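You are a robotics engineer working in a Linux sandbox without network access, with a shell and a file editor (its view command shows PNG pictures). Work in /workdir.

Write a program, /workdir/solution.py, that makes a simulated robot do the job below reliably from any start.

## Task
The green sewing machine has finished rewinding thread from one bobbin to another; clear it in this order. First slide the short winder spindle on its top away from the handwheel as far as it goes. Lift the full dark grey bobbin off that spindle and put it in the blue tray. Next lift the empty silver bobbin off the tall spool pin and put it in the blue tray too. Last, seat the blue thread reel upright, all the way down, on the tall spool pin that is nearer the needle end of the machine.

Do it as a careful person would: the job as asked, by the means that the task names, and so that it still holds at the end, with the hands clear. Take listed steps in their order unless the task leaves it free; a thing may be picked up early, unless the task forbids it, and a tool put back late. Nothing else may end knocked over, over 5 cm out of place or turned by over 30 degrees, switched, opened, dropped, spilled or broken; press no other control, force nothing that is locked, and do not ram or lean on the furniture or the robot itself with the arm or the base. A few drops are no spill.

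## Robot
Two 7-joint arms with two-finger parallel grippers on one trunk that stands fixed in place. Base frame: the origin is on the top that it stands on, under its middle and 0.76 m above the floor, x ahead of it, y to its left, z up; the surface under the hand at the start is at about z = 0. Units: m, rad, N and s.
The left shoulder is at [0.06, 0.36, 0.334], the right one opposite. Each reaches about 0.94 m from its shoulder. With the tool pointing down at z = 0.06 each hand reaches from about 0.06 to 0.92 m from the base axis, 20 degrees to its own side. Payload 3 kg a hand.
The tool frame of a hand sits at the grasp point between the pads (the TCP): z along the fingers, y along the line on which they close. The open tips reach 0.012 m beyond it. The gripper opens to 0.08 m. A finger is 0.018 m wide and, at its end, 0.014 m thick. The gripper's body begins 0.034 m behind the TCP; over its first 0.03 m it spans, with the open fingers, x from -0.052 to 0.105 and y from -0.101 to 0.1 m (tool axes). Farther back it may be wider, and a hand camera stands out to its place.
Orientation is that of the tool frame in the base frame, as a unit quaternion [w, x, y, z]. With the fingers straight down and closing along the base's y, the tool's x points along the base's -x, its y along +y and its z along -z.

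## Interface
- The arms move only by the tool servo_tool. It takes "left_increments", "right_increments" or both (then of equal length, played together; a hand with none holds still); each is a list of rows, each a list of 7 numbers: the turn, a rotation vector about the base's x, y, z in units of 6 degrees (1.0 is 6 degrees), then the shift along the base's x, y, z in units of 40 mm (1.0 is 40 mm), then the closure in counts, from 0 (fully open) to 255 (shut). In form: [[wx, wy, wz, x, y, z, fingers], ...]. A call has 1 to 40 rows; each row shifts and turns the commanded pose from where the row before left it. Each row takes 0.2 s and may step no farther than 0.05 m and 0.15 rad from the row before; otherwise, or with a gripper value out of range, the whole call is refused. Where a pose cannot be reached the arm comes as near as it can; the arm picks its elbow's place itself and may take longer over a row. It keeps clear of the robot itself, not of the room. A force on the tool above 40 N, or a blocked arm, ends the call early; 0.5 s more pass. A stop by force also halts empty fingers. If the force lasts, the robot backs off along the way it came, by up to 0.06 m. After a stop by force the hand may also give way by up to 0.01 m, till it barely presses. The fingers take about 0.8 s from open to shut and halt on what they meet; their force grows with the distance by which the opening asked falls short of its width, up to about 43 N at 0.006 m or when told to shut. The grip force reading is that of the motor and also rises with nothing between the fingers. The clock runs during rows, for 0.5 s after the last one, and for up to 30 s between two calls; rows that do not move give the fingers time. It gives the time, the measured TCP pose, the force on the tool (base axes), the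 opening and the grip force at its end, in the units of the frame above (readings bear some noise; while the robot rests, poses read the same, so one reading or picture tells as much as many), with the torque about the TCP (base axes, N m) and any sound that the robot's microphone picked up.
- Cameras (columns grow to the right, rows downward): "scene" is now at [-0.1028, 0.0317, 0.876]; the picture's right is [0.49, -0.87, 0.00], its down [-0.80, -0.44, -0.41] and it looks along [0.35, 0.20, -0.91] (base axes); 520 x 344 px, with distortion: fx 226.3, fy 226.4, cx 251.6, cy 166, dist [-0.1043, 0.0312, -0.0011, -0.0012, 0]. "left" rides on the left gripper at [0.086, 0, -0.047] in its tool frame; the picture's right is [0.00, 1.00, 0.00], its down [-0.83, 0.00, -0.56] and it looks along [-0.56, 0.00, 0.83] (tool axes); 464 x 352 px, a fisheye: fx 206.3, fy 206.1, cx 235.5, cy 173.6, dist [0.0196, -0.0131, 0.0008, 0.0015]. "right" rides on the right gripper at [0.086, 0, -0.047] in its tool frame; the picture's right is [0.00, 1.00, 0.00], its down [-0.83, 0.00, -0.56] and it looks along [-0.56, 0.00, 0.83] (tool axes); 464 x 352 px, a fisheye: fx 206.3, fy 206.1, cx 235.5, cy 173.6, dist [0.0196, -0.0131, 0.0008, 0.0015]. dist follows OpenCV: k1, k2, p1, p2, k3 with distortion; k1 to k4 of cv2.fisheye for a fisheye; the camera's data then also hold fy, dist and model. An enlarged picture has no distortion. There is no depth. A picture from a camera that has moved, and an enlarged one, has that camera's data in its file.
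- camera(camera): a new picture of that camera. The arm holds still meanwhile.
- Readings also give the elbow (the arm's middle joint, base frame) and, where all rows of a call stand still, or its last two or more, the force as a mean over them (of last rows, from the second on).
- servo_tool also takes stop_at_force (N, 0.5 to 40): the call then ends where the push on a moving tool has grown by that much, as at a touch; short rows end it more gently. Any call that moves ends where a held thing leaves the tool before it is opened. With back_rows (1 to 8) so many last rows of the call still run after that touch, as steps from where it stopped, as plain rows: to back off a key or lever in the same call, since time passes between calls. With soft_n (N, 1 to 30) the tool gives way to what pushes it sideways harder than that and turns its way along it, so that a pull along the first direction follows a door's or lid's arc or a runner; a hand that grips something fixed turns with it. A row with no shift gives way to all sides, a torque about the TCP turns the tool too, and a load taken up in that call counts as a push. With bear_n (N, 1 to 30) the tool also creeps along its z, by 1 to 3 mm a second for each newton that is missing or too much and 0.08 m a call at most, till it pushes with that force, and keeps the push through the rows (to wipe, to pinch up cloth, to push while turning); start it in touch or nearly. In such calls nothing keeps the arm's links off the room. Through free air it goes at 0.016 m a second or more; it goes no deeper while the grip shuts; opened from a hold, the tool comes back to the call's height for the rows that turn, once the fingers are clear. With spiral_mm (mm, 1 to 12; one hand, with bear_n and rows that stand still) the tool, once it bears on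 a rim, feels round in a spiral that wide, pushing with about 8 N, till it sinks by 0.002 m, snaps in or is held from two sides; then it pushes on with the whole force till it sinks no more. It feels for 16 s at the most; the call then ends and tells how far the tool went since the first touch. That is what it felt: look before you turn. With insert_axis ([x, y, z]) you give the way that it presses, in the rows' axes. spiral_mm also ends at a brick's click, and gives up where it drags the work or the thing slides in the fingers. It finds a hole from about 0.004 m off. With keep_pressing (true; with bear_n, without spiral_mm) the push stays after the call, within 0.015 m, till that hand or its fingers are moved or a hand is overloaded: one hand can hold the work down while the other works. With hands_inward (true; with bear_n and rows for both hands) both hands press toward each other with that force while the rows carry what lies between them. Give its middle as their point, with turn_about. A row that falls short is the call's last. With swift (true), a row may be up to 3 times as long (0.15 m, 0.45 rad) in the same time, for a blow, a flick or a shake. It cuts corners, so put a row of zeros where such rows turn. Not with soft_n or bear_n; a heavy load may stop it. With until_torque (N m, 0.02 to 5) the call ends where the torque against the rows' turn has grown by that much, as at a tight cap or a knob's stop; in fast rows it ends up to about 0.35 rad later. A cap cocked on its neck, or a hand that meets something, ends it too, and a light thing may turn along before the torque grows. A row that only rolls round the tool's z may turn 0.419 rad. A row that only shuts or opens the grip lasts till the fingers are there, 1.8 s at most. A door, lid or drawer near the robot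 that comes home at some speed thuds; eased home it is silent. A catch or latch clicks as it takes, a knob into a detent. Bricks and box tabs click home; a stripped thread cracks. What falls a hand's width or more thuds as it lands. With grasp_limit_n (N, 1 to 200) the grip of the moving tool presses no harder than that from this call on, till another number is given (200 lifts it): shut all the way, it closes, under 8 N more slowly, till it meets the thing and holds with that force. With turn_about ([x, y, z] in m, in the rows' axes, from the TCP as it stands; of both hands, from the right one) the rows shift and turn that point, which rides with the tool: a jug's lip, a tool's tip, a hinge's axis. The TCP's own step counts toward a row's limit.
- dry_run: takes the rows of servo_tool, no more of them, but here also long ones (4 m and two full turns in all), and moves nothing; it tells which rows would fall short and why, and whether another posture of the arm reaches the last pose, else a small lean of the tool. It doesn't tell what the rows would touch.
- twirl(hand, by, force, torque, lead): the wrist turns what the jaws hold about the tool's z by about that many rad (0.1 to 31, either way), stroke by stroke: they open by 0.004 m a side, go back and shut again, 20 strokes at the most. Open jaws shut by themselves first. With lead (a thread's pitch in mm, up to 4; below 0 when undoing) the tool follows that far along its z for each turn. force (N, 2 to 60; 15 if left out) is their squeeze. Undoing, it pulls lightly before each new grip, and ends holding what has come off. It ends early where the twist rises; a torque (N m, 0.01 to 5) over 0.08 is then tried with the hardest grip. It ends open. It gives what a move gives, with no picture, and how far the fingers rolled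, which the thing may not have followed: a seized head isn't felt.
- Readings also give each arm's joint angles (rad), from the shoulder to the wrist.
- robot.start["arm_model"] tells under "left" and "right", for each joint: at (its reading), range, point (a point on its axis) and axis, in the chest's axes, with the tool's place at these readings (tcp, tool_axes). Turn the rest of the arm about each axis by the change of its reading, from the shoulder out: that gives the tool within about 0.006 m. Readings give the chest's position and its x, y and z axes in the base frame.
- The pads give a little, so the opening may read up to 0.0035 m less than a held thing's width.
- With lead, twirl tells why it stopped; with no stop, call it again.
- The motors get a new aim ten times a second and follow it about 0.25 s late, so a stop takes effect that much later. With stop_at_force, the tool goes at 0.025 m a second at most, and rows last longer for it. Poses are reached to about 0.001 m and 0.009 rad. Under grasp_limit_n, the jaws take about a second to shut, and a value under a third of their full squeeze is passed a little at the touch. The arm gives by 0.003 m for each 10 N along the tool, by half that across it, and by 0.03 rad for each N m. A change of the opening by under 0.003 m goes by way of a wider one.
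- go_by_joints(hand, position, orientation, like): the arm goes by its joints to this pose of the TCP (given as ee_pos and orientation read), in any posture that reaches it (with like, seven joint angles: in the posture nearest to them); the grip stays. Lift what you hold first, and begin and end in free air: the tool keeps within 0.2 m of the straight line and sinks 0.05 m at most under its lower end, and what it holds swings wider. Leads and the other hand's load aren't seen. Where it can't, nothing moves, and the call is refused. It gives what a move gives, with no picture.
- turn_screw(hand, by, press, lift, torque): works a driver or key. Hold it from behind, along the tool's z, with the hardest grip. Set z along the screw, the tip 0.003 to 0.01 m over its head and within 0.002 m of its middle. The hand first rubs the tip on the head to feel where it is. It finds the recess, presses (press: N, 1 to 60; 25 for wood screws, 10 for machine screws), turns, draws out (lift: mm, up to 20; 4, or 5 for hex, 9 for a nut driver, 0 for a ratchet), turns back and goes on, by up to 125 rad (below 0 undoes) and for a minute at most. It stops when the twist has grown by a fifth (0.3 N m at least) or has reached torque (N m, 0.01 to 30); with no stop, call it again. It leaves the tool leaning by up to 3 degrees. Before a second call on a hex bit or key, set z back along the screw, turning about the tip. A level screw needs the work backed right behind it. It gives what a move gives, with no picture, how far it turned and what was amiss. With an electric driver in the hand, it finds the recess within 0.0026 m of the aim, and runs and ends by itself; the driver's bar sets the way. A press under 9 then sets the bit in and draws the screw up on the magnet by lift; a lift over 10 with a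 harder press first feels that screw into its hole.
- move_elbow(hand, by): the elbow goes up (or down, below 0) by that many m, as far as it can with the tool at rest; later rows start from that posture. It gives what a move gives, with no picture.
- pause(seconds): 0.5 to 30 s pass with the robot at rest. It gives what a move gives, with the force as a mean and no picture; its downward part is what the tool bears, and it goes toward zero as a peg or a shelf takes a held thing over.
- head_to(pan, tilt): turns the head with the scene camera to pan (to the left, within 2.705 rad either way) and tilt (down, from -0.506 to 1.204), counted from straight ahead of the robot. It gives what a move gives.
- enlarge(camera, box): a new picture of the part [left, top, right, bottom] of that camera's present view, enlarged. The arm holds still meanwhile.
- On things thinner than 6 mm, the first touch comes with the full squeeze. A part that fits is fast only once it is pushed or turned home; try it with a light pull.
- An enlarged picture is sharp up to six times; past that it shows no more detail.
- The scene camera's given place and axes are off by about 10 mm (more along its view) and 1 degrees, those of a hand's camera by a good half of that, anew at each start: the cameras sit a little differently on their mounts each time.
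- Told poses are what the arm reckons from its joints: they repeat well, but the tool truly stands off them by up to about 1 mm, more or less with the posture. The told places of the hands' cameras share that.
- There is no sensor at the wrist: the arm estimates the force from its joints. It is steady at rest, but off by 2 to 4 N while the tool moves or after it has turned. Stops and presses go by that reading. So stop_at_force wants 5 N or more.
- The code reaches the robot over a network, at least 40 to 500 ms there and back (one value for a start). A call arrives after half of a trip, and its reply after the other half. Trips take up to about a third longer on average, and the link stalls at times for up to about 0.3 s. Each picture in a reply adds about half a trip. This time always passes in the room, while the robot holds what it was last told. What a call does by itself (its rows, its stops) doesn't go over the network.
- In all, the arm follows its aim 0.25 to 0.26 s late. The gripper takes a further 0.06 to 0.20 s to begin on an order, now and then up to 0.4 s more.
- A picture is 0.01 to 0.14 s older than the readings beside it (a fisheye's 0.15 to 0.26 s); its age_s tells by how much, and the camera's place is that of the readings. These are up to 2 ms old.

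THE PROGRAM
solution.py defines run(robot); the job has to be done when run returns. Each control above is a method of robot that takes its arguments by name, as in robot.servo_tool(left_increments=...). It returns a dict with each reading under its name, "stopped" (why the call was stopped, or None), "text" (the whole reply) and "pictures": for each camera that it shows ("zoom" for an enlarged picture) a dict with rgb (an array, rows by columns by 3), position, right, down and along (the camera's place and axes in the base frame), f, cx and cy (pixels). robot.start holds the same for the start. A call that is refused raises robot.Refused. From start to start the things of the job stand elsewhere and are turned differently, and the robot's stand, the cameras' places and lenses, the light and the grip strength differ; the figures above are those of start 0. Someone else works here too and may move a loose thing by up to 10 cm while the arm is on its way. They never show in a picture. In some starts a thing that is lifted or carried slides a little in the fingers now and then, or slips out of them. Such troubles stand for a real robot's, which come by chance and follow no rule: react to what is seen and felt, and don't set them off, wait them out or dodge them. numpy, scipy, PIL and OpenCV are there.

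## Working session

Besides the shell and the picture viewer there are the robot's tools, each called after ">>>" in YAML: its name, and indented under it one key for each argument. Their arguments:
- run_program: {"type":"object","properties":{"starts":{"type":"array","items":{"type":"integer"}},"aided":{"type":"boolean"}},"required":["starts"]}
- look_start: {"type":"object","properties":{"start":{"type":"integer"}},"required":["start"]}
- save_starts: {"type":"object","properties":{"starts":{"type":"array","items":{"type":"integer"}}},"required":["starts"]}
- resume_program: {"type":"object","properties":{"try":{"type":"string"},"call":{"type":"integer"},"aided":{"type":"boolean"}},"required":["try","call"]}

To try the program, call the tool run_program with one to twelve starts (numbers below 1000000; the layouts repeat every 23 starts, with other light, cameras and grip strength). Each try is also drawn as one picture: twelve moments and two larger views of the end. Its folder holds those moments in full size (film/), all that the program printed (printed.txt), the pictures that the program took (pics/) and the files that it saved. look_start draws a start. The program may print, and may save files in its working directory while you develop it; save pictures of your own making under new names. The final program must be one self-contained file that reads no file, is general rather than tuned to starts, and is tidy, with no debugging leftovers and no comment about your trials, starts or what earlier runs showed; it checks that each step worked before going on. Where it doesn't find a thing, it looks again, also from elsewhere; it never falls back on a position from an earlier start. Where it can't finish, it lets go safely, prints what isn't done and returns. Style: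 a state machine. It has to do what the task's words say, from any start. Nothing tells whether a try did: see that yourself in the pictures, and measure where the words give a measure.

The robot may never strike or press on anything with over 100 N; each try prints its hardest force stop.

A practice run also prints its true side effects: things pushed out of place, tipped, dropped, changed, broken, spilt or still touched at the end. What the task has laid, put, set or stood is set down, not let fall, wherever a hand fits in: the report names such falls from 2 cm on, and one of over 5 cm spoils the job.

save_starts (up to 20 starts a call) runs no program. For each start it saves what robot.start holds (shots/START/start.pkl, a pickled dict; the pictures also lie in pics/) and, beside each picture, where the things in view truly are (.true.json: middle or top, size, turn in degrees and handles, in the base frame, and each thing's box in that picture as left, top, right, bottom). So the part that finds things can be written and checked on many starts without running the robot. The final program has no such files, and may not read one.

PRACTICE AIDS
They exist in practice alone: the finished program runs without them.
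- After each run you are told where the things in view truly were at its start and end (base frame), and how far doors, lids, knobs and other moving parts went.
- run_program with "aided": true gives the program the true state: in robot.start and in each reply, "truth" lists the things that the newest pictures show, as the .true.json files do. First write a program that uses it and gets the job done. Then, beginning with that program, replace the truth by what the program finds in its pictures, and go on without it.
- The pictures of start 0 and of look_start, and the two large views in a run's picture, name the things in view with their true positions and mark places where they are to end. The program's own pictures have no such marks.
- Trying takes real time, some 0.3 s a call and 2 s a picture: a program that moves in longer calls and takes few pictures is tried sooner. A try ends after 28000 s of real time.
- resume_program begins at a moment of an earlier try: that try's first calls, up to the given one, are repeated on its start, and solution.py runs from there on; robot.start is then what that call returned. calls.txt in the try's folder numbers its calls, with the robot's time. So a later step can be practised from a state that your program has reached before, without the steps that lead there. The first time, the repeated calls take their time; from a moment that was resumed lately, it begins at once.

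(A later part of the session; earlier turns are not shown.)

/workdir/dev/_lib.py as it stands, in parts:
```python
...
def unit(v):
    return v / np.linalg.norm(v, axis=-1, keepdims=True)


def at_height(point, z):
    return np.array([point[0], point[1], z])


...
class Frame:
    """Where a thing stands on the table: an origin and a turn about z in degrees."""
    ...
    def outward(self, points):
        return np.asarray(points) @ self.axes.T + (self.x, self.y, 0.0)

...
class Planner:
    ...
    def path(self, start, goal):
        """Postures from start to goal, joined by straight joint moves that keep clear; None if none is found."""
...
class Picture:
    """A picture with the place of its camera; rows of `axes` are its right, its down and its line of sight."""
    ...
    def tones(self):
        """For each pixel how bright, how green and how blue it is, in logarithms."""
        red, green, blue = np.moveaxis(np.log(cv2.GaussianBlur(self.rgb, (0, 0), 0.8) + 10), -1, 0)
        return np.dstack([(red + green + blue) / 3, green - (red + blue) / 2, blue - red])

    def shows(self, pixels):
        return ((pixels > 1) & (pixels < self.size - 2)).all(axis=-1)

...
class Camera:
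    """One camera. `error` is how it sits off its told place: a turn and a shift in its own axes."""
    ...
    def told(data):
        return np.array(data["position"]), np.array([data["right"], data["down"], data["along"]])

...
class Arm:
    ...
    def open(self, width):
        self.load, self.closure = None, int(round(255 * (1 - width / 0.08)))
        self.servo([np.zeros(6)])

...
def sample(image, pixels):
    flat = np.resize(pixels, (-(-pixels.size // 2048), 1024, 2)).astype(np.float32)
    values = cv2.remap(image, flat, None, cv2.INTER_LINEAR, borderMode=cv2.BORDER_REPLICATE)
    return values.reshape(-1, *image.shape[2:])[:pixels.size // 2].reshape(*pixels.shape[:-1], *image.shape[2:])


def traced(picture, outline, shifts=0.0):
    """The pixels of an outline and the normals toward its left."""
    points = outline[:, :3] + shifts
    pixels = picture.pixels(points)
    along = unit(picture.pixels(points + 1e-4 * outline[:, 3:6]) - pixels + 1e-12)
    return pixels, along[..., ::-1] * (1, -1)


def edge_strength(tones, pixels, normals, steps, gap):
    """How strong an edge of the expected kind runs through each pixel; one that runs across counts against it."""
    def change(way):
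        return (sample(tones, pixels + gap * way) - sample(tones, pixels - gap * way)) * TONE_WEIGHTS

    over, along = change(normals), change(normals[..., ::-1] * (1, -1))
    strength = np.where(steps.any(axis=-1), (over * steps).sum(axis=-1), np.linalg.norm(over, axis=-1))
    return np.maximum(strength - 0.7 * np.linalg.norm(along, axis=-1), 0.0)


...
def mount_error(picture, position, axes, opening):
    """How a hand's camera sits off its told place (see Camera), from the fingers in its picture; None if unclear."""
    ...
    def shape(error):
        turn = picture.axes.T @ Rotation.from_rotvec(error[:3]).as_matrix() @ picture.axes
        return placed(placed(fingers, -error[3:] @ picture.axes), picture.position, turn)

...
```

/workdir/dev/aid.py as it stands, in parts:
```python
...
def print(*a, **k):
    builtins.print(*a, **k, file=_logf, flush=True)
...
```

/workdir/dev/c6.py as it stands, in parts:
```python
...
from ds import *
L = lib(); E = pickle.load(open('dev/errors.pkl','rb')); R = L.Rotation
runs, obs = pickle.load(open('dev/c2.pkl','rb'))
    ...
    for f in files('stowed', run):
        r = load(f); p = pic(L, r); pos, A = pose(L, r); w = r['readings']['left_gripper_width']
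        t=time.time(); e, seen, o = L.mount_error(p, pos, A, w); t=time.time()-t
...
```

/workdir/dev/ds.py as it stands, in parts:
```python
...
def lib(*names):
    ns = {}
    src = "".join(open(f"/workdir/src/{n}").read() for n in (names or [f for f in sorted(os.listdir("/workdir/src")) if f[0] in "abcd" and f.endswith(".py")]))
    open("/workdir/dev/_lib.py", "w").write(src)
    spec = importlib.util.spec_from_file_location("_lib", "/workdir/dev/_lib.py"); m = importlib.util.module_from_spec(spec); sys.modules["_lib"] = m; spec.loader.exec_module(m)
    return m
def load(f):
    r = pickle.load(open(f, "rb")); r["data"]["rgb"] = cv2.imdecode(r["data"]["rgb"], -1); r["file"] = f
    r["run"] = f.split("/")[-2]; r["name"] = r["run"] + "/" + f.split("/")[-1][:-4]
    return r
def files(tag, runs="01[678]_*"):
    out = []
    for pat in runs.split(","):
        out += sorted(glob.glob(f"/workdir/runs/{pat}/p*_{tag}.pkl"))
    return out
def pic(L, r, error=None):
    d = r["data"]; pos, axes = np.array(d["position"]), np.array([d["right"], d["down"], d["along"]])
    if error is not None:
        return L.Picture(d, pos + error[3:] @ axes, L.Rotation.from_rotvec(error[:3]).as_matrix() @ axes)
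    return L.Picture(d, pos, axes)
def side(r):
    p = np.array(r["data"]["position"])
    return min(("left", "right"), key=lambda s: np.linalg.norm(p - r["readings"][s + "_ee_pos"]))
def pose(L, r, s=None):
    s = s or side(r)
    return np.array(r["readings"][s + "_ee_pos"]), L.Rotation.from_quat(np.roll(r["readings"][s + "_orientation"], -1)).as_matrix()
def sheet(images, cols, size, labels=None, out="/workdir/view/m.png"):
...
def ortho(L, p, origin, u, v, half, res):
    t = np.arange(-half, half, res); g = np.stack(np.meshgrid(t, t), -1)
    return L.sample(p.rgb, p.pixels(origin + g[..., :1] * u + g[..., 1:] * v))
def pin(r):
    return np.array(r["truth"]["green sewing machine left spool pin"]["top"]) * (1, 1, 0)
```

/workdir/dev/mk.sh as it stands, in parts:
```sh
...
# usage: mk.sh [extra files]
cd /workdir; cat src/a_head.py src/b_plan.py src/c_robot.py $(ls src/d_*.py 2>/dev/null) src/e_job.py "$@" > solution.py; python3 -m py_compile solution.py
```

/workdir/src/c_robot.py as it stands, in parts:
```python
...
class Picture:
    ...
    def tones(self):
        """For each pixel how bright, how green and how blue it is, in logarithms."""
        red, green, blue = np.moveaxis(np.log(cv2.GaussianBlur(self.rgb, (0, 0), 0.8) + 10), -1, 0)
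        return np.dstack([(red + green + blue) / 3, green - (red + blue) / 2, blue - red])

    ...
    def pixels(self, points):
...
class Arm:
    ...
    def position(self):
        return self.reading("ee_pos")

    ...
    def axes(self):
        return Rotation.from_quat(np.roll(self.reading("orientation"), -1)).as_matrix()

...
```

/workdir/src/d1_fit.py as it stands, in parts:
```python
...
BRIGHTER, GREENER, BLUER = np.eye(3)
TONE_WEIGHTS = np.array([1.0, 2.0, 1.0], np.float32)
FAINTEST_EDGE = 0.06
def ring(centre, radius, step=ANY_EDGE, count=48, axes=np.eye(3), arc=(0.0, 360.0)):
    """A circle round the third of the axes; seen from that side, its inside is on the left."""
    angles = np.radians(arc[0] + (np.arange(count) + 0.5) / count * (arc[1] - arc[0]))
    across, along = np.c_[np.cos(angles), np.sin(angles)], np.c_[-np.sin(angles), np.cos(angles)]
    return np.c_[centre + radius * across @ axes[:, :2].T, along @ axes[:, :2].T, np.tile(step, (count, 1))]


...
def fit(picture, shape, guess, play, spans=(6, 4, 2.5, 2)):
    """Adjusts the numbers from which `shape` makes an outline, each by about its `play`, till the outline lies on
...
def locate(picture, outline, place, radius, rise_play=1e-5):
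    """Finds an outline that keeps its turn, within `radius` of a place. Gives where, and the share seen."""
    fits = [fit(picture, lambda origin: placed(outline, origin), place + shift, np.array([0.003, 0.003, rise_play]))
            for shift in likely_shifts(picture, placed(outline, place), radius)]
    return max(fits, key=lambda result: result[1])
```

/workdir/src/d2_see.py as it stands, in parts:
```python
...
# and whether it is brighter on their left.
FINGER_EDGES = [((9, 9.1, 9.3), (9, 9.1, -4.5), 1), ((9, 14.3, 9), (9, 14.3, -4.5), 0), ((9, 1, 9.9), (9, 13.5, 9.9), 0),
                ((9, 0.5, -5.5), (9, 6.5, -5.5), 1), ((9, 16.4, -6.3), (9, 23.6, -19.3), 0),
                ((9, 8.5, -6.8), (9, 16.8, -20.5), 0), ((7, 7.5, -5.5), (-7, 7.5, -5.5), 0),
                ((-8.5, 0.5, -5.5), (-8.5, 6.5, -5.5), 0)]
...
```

View /workdir/view/m.png

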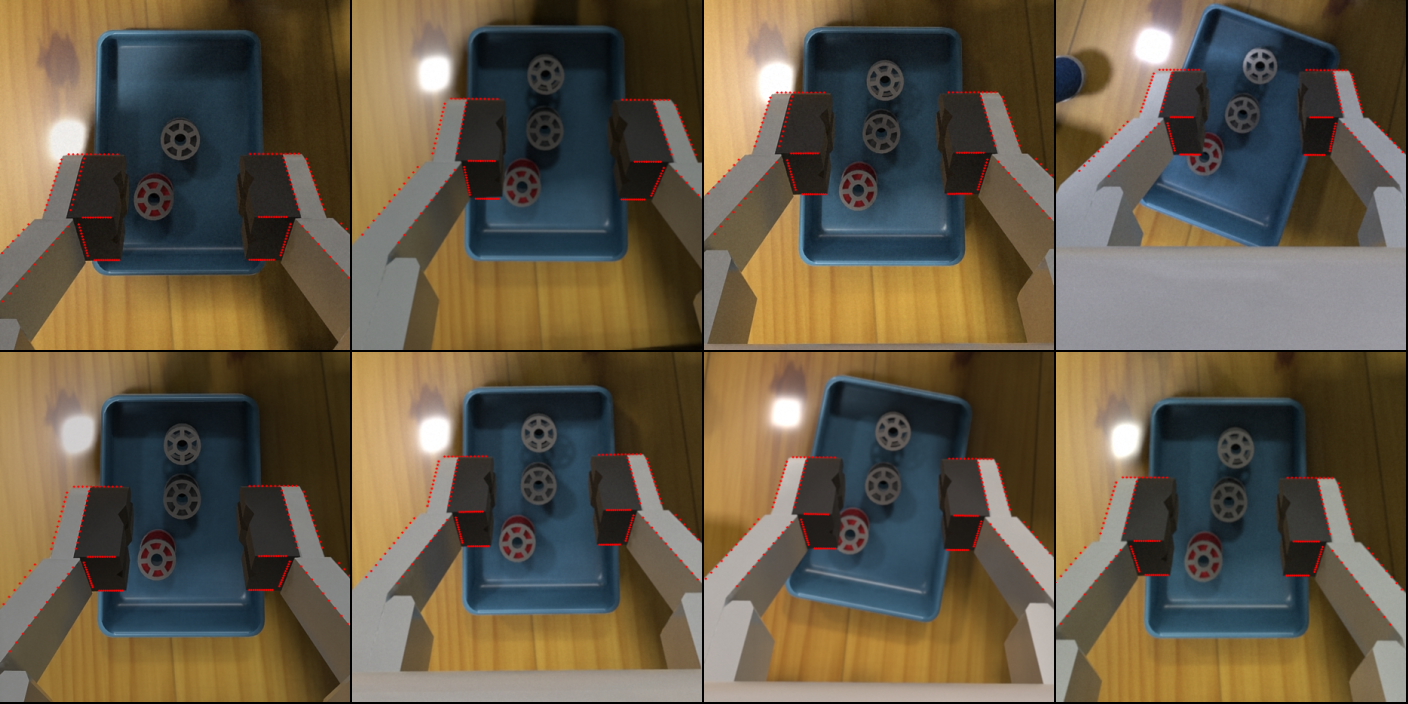

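```bash
cd /workdir && cat > dev/c7.py <<'EOF'
import sys, time; sys.path.insert(0,'dev')
from ds import *
L = lib(); E = pickle.load(open('dev/errors.pkl','rb')); R = L.Rotation
st=[]
for run in list(E)[::2]:
    for f in files('stowed', run):
        r = load(f); p = pic(L, r); pos, A = pose(L, r); w = r['readings']['left_gripper_width']
        e, seen, o = L.mount_error(p, pos, A, w)
        px, n = L.traced(p, o); off = np.arange(-6,6.01,.25)
        P = px[:,None]+off[:,None]*n[:,None]; N = np.repeat(n[:,None], len(off),1)
        s = L.edge_strength(p.tones, P, N, np.zeros((len(o),1,3)), 1.2)
        b = off[s.argmax(1)]; step = L.sample(p.tones, px+(b+2)[:,None]*n)[:,0]-L.sample(p.tones, px+(b-2)[:,None]*n)[:,0]
        scale = p.data['f']/0.098/1000
        sg = np.repeat([1,-1], len(o)//2)
        st.append(np.c_[b/scale*sg, s.max(1), step*sg].reshape(2,-1,12,3))
st=np.concatenate(st)
for i in range(st.shape[1]):
    print(i, 'off start/end mm', np.median(st[:,i,:4,0]).round(2), np.median(st[:,i,-4:,0]).round(2), 'mad', np.median(np.abs(st[:,i,:,0]-np.median(st[:,i,:,0]))).round(2), 'strength', np.percentile(st[:,i,:,1],[10,50]).round(2), 'step', np.percentile(st[:,i,:,2],[10,50,90]).round(2))
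EOF
OPENBLAS_NUM_THREADS=1 python3 dev/c7.py
```

```text
0 off start/end mm 0.05 0.1 mad 0.06 strength [0.67 0.78] step [0.92 1.02 1.09]
1 off start/end mm -0.1 -0.05 mad 0.05 strength [0.23 0.62] step [-1.11 -0.51  0.07]
2 off start/end mm -0.05 0.0 mad 0.11 strength [0.21 0.45] step [-1.11 -0.15  0.31]
3 off start/end mm 0.0 -0.05 mad 0.05 strength [0.3  0.43] step [0.38 0.57 0.66]
4 off start/end mm -0.26 0.16 mad 0.36 strength [0.   0.36] step [-1.05 -0.06  0.03]
5 off start/end mm -0.05 0.16 mad 0.11 strength [0.14 0.43] step [0.35 0.52 0.66]
6 off start/end mm 0.66 0.62 mad 0.09 strength [0.53 0.65] step [0.71 0.83 0.97]
7 off start/end mm 0.11 0.05 mad 0.1 strength [0.39 0.53] step [-0.97 -0.42 -0.14]
```

```bash
cd /workdir && python3 - <<'EOF'
s = open('src/d2_see.py').read()
s = s.replace("((9, 9.1, 9.3), (9, 9.1, -4.5), 1), ((9, 14.3, 9), (9, 14.3, -4.5), 0)", "((9, 9.2, 9.3), (9, 9.2, -4.5), 1), ((9, 14.2, 9), (9, 14.2, -4.5), 0)")
s = s.replace("((7, 7.5, -5.5), (-7, 7.5, -5.5), 0)", "((7, 8.1, -5.5), (-7, 8.1, -5.5), 1)").replace("(9, 16.8, -20.5), 0)", "(9, 16.9, -20.5), 0)")
open('src/d2_see.py','w').write(s)
EOF
OPENBLAS_NUM_THREADS=1 python3 dev/c6.py | awk '{print $3}' | tr '\n' ' '; OPENBLAS_NUM_THREADS=1 python3 dev/c6.py | tail -1
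cat > dev/v4.py <<'EOF'
import sys; sys.path.insert(0,'dev')
from ds import *
fs = [files('room',r)[0] for r in ('017_start0','017_start21','018_start4')] + [files('table',r)[0] for r in ('017_start0','017_start21','018_start4','017_start5','018_start11','018_start12')]
rs=[load(f) for f in fs]
sheet([r['data']['rgb'] for r in rs], 3, 520)
EOF
python3 dev/v4.py
```

```text
0.81 0.83 0.8 0.76 0.81 0.89 0.93 0.79 0.81 0.83 0.82 0.87 0.87 0.81 0.8 0.83 0.87 0.88 0.92 0.92 0.93 0.95 0.93 0.92 0.94 0.9 0.91 0.91 0.93 0.9 0.94 [0.525 [0.0403 0.0481] [0.525 0.642]
```

View /workdir/view/m.png

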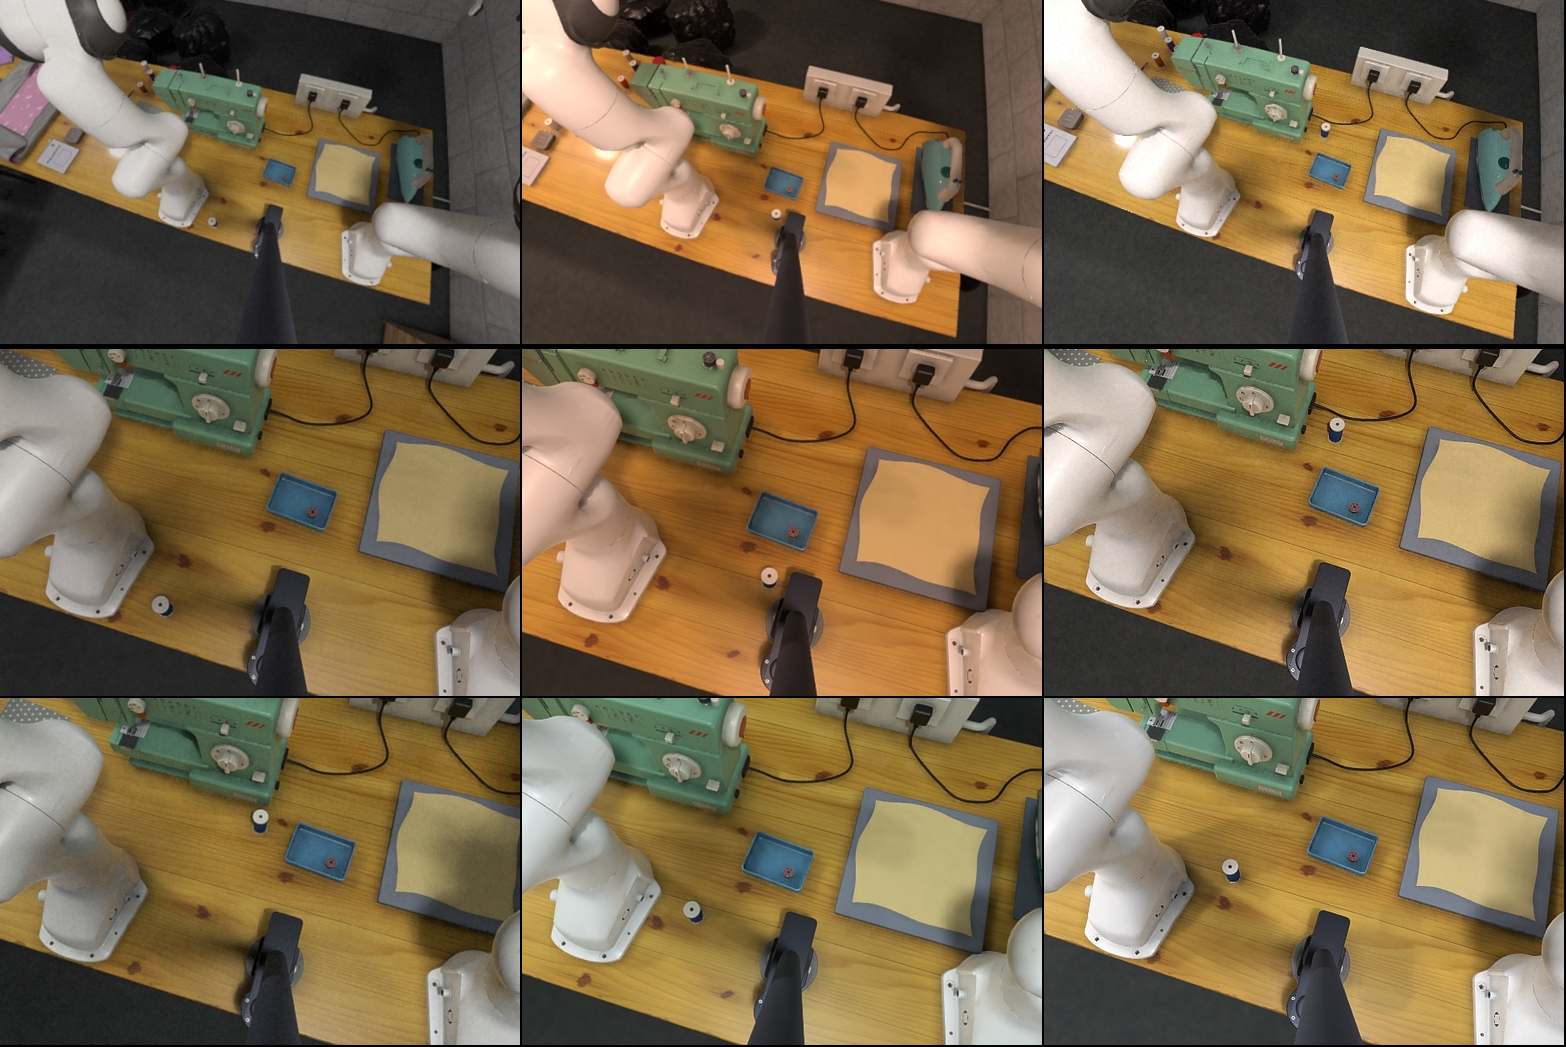

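```bash
cd /workdir && python3 - <<'EOF'
s = open('src/c_robot.py').read()
s = s.replace('''        """For each pixel how bright, how green and how blue it is, in logarithms."""''','''        """For each pixel, in logarithms: its brightness, its green over red, and its blue over green."""''')
s = s.replace("green - (red + blue) / 2, blue - red])", "green - red, blue - green])")
open('src/c_robot.py','w').write(s)
s = open('src/d1_fit.py').read()
s = s.replace("TONE_WEIGHTS = np.array([1.0, 2.0, 1.0], np.float32)", "TONE_WEIGHTS = np.array([1.0, 1.5, 1.5], np.float32)")
open('src/d1_fit.py','w').write(s)
EOF
cat > dev/c8.py <<'EOF'
import sys, time; sys.path.insert(0,'dev')
from ds import *
L = lib(); E = pickle.load(open('dev/errors2.pkl','rb'))
X, Y, Z = np.eye(3)
def grid(im, half, res, step):
    im = np.ascontiguousarray(np.clip(im,0,255).astype(np.uint8))
    for t in np.arange(-half, half+1e-9, step):
        k = int(round((t+half)/res)); c = (255,255,0) if abs(t)<1e-6 else (255,0,0)
        im[k:k+1, ::4] = c; im[::4, k:k+1] = c
    return im
prof=[]; deck=[]; tray=[]; rp=[]; wind=[]
for run in E:
    r = load(files('fullbobbin', run)[1]); p = pic(L, r, E[run]); P = pin(r)
    c, q = L.locate(p, L.ring(np.zeros(3), 0.0102), P + L.WINDER_ENGAGED + .293*Z, 0.003)
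    rad = np.arange(0, .012, .0001); a = np.linspace(0, 2*np.pi, 120)
    prof.append(L.sample(p.tones, p.pixels(c + rad[:,None,None]*np.stack([np.cos(a), np.sin(a), 0*a],-1)))[...,0].mean(1))
    r = load(files('deck', run)[0]); p = pic(L, r, E[run])
    o = ortho(L, p, P + .276*Z, Y, X, .22, .0005); deck.append(o/o.mean()*110)
    r = load(files('lifted', run)[0]); p = pic(L, r, E[run])
    o = ortho(L, p, P + L.WINDER_ENGAGED + .281*Z, X, -Y, .03, .0001); wind.append(o/o.mean()*110)
    r = load(files('stowed', run)[0]); p = pic(L, r, E[run]); t = r['truth']['blue bobbin tray']; F = L.Frame(*t['top'][:2], t['yaw']-90)
    o = ortho(L, p, F.outward((0,0,.022)), F.axes[:,0], -F.axes[:,1], .07, .0002); tray.append(o/o.mean()*110)
    for f in files('reel', run):
        r = load(f)
        if side(r) != 'left': continue
        p = pic(L, r, E[run]); c, q = L.locate(p, L.ring(np.zeros(3), 0.0146), L.at_height(r['truth']['thread reel']['centre'], .056), 0.004)
        d = L.unit((p.position-c)*(1,1,0)); z = np.arange(-.01, .056, .0001); foot = c*(1,1,0) + .0146*d
        v = L.sample(p.tones, p.pixels(foot + z[:,None]*Z)); g = np.gradient(v, axis=0)
        ang = np.degrees(np.arctan2(np.linalg.norm((p.position-foot)[:2]), p.position[2]))
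        hole = L.fit(p, lambda n: L.ring(c, n[0]), [0.0037], np.array([.001]))
        print(run, 'angle', ang.round(0), 'white->blue at', (1000*z[:300][g[:300,0].argmin()]).round(1), 'wood->white', (1000*z[:150][g[:150,0].argmax()]).round(1), 'hole', hole, 'body tone', v[350])
pr = np.gradient(np.mean(prof,0)); print([(round(k*.1,1), round(float(v),3)) for k,v in enumerate(pr) if 0<k<119 and abs(v)>.01 and abs(v)>=max(abs(pr[k-1]),abs(pr[k+1]))])
d = grid(np.mean(deck,0), .22, .0005, .02)[260:560]
big = np.zeros((900, 1300, 3), np.uint8); big[:300,:880] = d; big[300:, :600] = grid(np.mean(wind,0), .03, .0001, .005); big[200:, 600:] = np.where(big[200:,600:]>0, big[200:,600:], grid(np.mean(tray,0), .07, .0002, .01))
sheet([big], 1, 1300)
EOF
OPENBLAS_NUM_THREADS=1 python3 dev/c8.py
```

```text
016_start7 angle 4.0 white->blue at 17.9 wood->white 0.5 hole (array([0.0034]), np.float64(1.0)) body tone [3.8424 0.2126 0.3086]
016_start7 angle 5.0 white->blue at 16.0 wood->white -1.0 hole (array([0.0034]), np.float64(0.9375)) body tone [3.957  0.2374 0.3324]
017_start0 angle 11.0 white->blue at 9.6 wood->white 4.1 hole (array([0.0034]), np.float64(1.0)) body tone [3.6426 0.1813 0.2395]
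017_start0 angle 14.0 white->blue at 8.8 wood->white 3.8 hole (array([0.0035]), np.float64(1.0)) body tone [3.8282 0.1943 0.2415]
017_start2 angle 4.0 white->blue at 19.7 wood->white 4.1 hole (array([0.0034]), np.float64(1.0)) body tone [4.2762 0.11   0.1444]
017_start2 angle 4.0 white->blue at 19.6 wood->white 4.1 hole (array([0.0035]), np.float64(1.0)) body tone [4.2605 0.1231 0.1582]
017_start21 angle 1.0 white->blue at -9.8 wood->white 2.8 hole (array([0.0033]), np.float64(1.0)) body tone [ 5.0822 -0.0221  0.0228]
017_start21 angle 2.0 white->blue at -10.0 wood->white 3.1 hole (array([0.0034]), np.float64(1.0)) body tone [ 5.009  -0.0331  0.0128]
017_start5 angle 2.0 white->blue at -2.3 wood->white -9.8 hole (array([0.0032]), np.float64(1.0)) body tone [ 4.9677  0.0046 -0.0654]
017_start5 angle 2.0 white->blue at 5.5 wood->white -9.7 hole (array([0.0033]), np.float64(0.8333333333333334)) body tone [ 5.1825  0.0001 -0.0463]
017_start5 angle 4.0 white->blue at 19.7 wood->white 1.8 hole (array([0.0033]), np.float64(1.0)) body tone [4.0933 0.0847 0.1494]
017_start5 angle 5.0 white->blue at 17.8 wood->white 2.7 hole (array([0.0034]), np.float64(1.0)) body tone [4.0289 0.1278 0.2341]
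018_start10 angle 1.0 white->blue at 17.9 wood->white -10.0 hole (array([0.0034]), np.float64(1.0)) body tone [ 5.1202 -0.0341 -0.0685]
018_start10 angle 1.0 white->blue at 19.6 wood->white -9.0 hole (array([0.0034]), np.float64(1.0)) body tone [ 5.1828 -0.0172 -0.0412]
018_start10 angle 11.0 white->blue at 10.3 wood->white 4.8 hole (array([0.0034]), np.float64(1.0)) body tone [3.7714 0.1922 0.2499]
018_start10 angle 12.0 white->blue at 8.9 wood->white 4.3 hole (array([0.0035]), np.float64(1.0)) body tone [3.753  0.2055 0.2803]
018_start11 angle 1.0 white->blue at 14.8 wood->white -9.4 hole (array([0.0034]), np.float64(1.0)) body tone [ 4.7435  0.0081 -0.0332]
018_start11 angle 1.0 white->blue at -9.8 wood->white -10.0 hole (array([0.0034]), np.float64(1.0)) body tone [ 4.7947  0.0085 -0.033 ]
018_start12 angle 4.0 white->blue at 19.7 wood->white 1.5 hole (array([0.0034]), np.float64(1.0)) body tone [4.2161 0.1196 0.2114]
018_start12 angle 5.0 white->blue at 17.8 wood->white 2.8 hole (array([0.0034]), np.float64(1.0)) body tone [4.0579 0.1658 0.3004]
018_start19 angle 5.0 white->blue at 16.5 wood->white 4.3 hole (array([0.0034]), np.float64(1.0)) body tone [3.6879 0.0798 0.1151]
018_start19 angle 5.0 white->blue at 14.8 wood->white 2.9 hole (array([0.0035]), np.float64(1.0)) body tone [3.6186 0.1094 0.1631]
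018_start3 angle 19.0 white->blue at 5.9 wood->white -0.4 hole (array([0.0034]), np.float64(1.0)) body tone [4.0698 0.2869 0.374 ]
018_start3 angle 22.0 white->blue at 5.5 wood->white -0.2 hole (array([0.0034]), np.float64(1.0)) body tone [3.9704 0.321  0.4   ]
018_start4 angle 3.0 white->blue at 17.9 wood->white 3.7 hole (array([0.0034]), np.float64(1.0)) body tone [ 3.7643 -0.0233 -0.0287]
018_start4 angle 4.0 white->blue at 17.5 wood->white 3.8 hole (array([0.0035]), np.float64(0.8333333333333334)) body tone [3.6867 0.0302 0.049 ]
018_start6 angle 15.0 white->blue at 11.3 wood->white 1.4 hole (array([0.0033]), np.float64(1.0)) body tone [3.9002 0.4235 0.4383]
018_start6 angle 18.0 white->blue at 8.4 wood->white 2.4 hole (array([0.0034]), np.float64(1.0)) body tone [4.0068 0.4499 0.435 ]
018_start8 angle 3.0 white->blue at 19.5 wood->white 3.8 hole (array([0.0033]), np.float64(1.0)) body tone [ 5.0011 -0.0064 -0.0346]
018_start8 angle 4.0 white->blue at 19.6 wood->white 2.5 hole (array([0.0034]), np.float64(1.0)) body tone [4.3475 0.0524 0.1034]
[(1.6, 0.022), (2.7, -0.073), (3.1, 0.096), (5.3, -0.122), (7.8, -0.019), (8.4, 0.144), (10.2, -0.108), (11.3, 0.011)]
```

View /workdir/view/m.png

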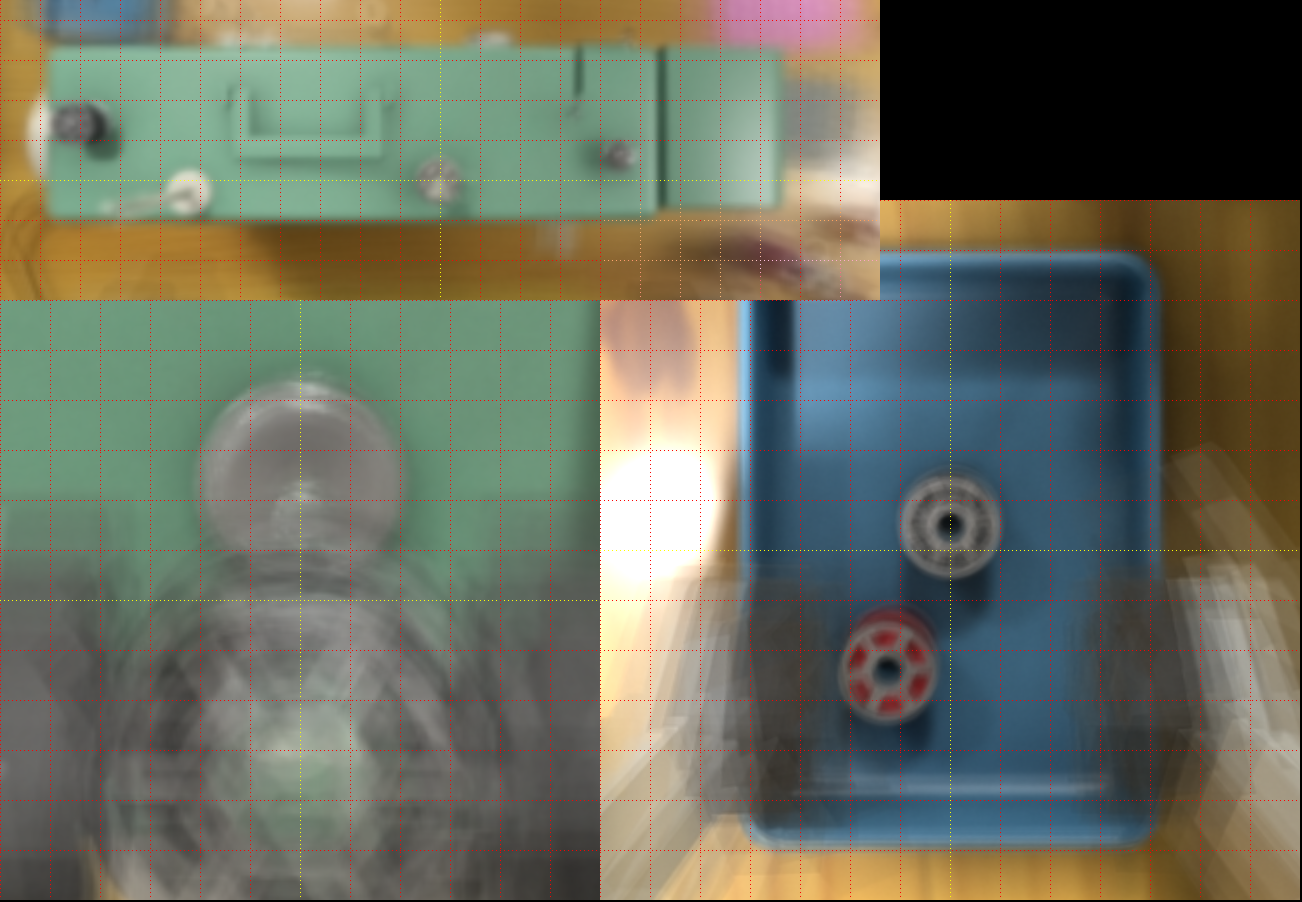

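```bash
cd /workdir && cat > dev/c9.py <<'EOF'
import sys, time; sys.path.insert(0,'dev')
from ds import *
import json
L = lib()
X, Y, Z = np.eye(3)
rows={}
for n in range(23):
    st = pickle.load(open(f'shots/{n}/start.pkl','rb'))
    tr = [json.load(open(f)) for f in glob.glob(f'shots/{n}/pics/*.true.json')]
    th = {}
    for t in tr:
        for x in (t if isinstance(t,list) else t.get('things',[])): th.setdefault(x['name'], x)
    P = np.array(th["green sewing machine left spool pin"]["top"])*(1,1,0)
    for cam in ('scene','left','right'):
        d = st['pictures'][cam]; p = L.Picture(d, *L.Camera.told(d))
        def tone(pt, k=2):
            u = p.pixels(pt); 
            if not p.shows(u): return np.full(3, np.nan)
            u=u.round().astype(int); return np.median(p.tones[u[1]-k:u[1]+k+1, u[0]-k:u[0]+k+1].reshape(-1,3),0)
        T = p.tones.reshape(-1,3); m = (T[:,0] > np.percentile(T[:,0],60)) & (np.abs(T[:,1:]).max(1) < .3)
        rows.setdefault((cam,'white'),[]).append(np.median(T[m],0))
        rows.setdefault((cam,'deck'),[]).append(tone(P+(-.03,-.13,.278)))
        rows.setdefault((cam,'tray'),[]).append(tone(P+(-.155,-.32,.003),1))
        rows.setdefault((cam,'wood'),[]).append(tone(P+(-.06,-.3,.0),1))
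for k,v in rows.items():
    v=np.array(v); print(k, 'min', np.nanmin(v,0).round(2), 'med', np.nanmedian(v,0).round(2), 'max', np.nanmax(v,0).round(2))
    if k[1]!='white':
        w = v-np.array(rows[k[0],'white']); print('     balanced', np.nanpercentile(w,5,0).round(2), np.nanmedian(w,0).round(2), np.nanpercentile(w,95,0).round(2))
EOF
OPENBLAS_NUM_THREADS=1 python3 dev/c9.py 2>&1 | grep -v Warn
```

```text
('scene', 'white') min [ 4.9  -0.19 -0.13] med [ 5.15 -0.01 -0.02] max [5.37 0.03 0.02]
('scene', 'deck') min [ 4.68  0.1  -0.28] med [ 4.94  0.29 -0.18] max [ 5.27  0.34 -0.13]
     balanced [-0.31  0.29 -0.17] [-0.18  0.31 -0.16] [-0.09  0.32 -0.14]
('scene', 'tray') min [4.47 0.21 0.09] med [4.77 0.42 0.19] max [5.13 0.46 0.24]
     balanced [-0.52  0.4   0.2 ] [-0.36  0.43  0.22] [-0.27  0.44  0.23]
('scene', 'wood') min [ 4.51 -0.4  -0.86] med [ 4.7  -0.23 -0.77] max [ 5.15 -0.14 -0.34]
     balanced [-0.57 -0.23 -0.77] [-0.45 -0.22 -0.74] [-0.35 -0.2  -0.7 ]
('left', 'white') min [ 4.49 -0.07 -0.07] med [ 4.89 -0.02 -0.04] max [5.12 0.06 0.03]
('left', 'deck') min [ 4.55  0.23 -0.2 ] med [ 4.95  0.28 -0.18] max [ 5.16  0.36 -0.09]
     balanced [-0.04  0.28 -0.16] [ 0.07  0.3  -0.13] [ 0.16  0.34 -0.1 ]
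('left', 'tray') min [4.21 0.35 0.17] med [4.78 0.41 0.19] max [4.95 0.47 0.28]
     balanced [-0.29  0.4   0.21] [-0.14  0.42  0.23] [0.03 0.44 0.25]
('left', 'wood') min [ 4.58 -0.28 -0.76] med [ 4.83 -0.1  -0.44] max [ 5.21  0.37 -0.11]
     balanced [-0.28 -0.21 -0.7 ] [-0.02 -0.06 -0.39] [ 0.12  0.31 -0.12]
('right', 'white') min [ 4.67 -0.1  -0.08] med [ 4.82 -0.01 -0.02] max [5.15 0.09 0.02]
('right', 'deck') min [ 4.77  0.19 -0.22] med [ 4.98  0.27 -0.17] max [ 5.32  0.37 -0.11]
     balanced [ 0.08  0.24 -0.16] [ 0.15  0.29 -0.14] [ 0.23  0.3  -0.12]
('right', 'tray') min [4.66 0.13 0.07] med [4.92 0.27 0.13] max [5.47 0.46 0.21]
     balanced [-0.06  0.15  0.09] [0.11 0.29 0.17] [0.31 0.37 0.2 ]
('right', 'wood') min [ 4.5  -0.28 -0.72] med [ 4.8  -0.2  -0.63] max [ 5.13 -0.04 -0.05]
     balanced [-0.21 -0.21 -0.68] [-0.02 -0.19 -0.61] [ 0.15 -0.17 -0.44]
```

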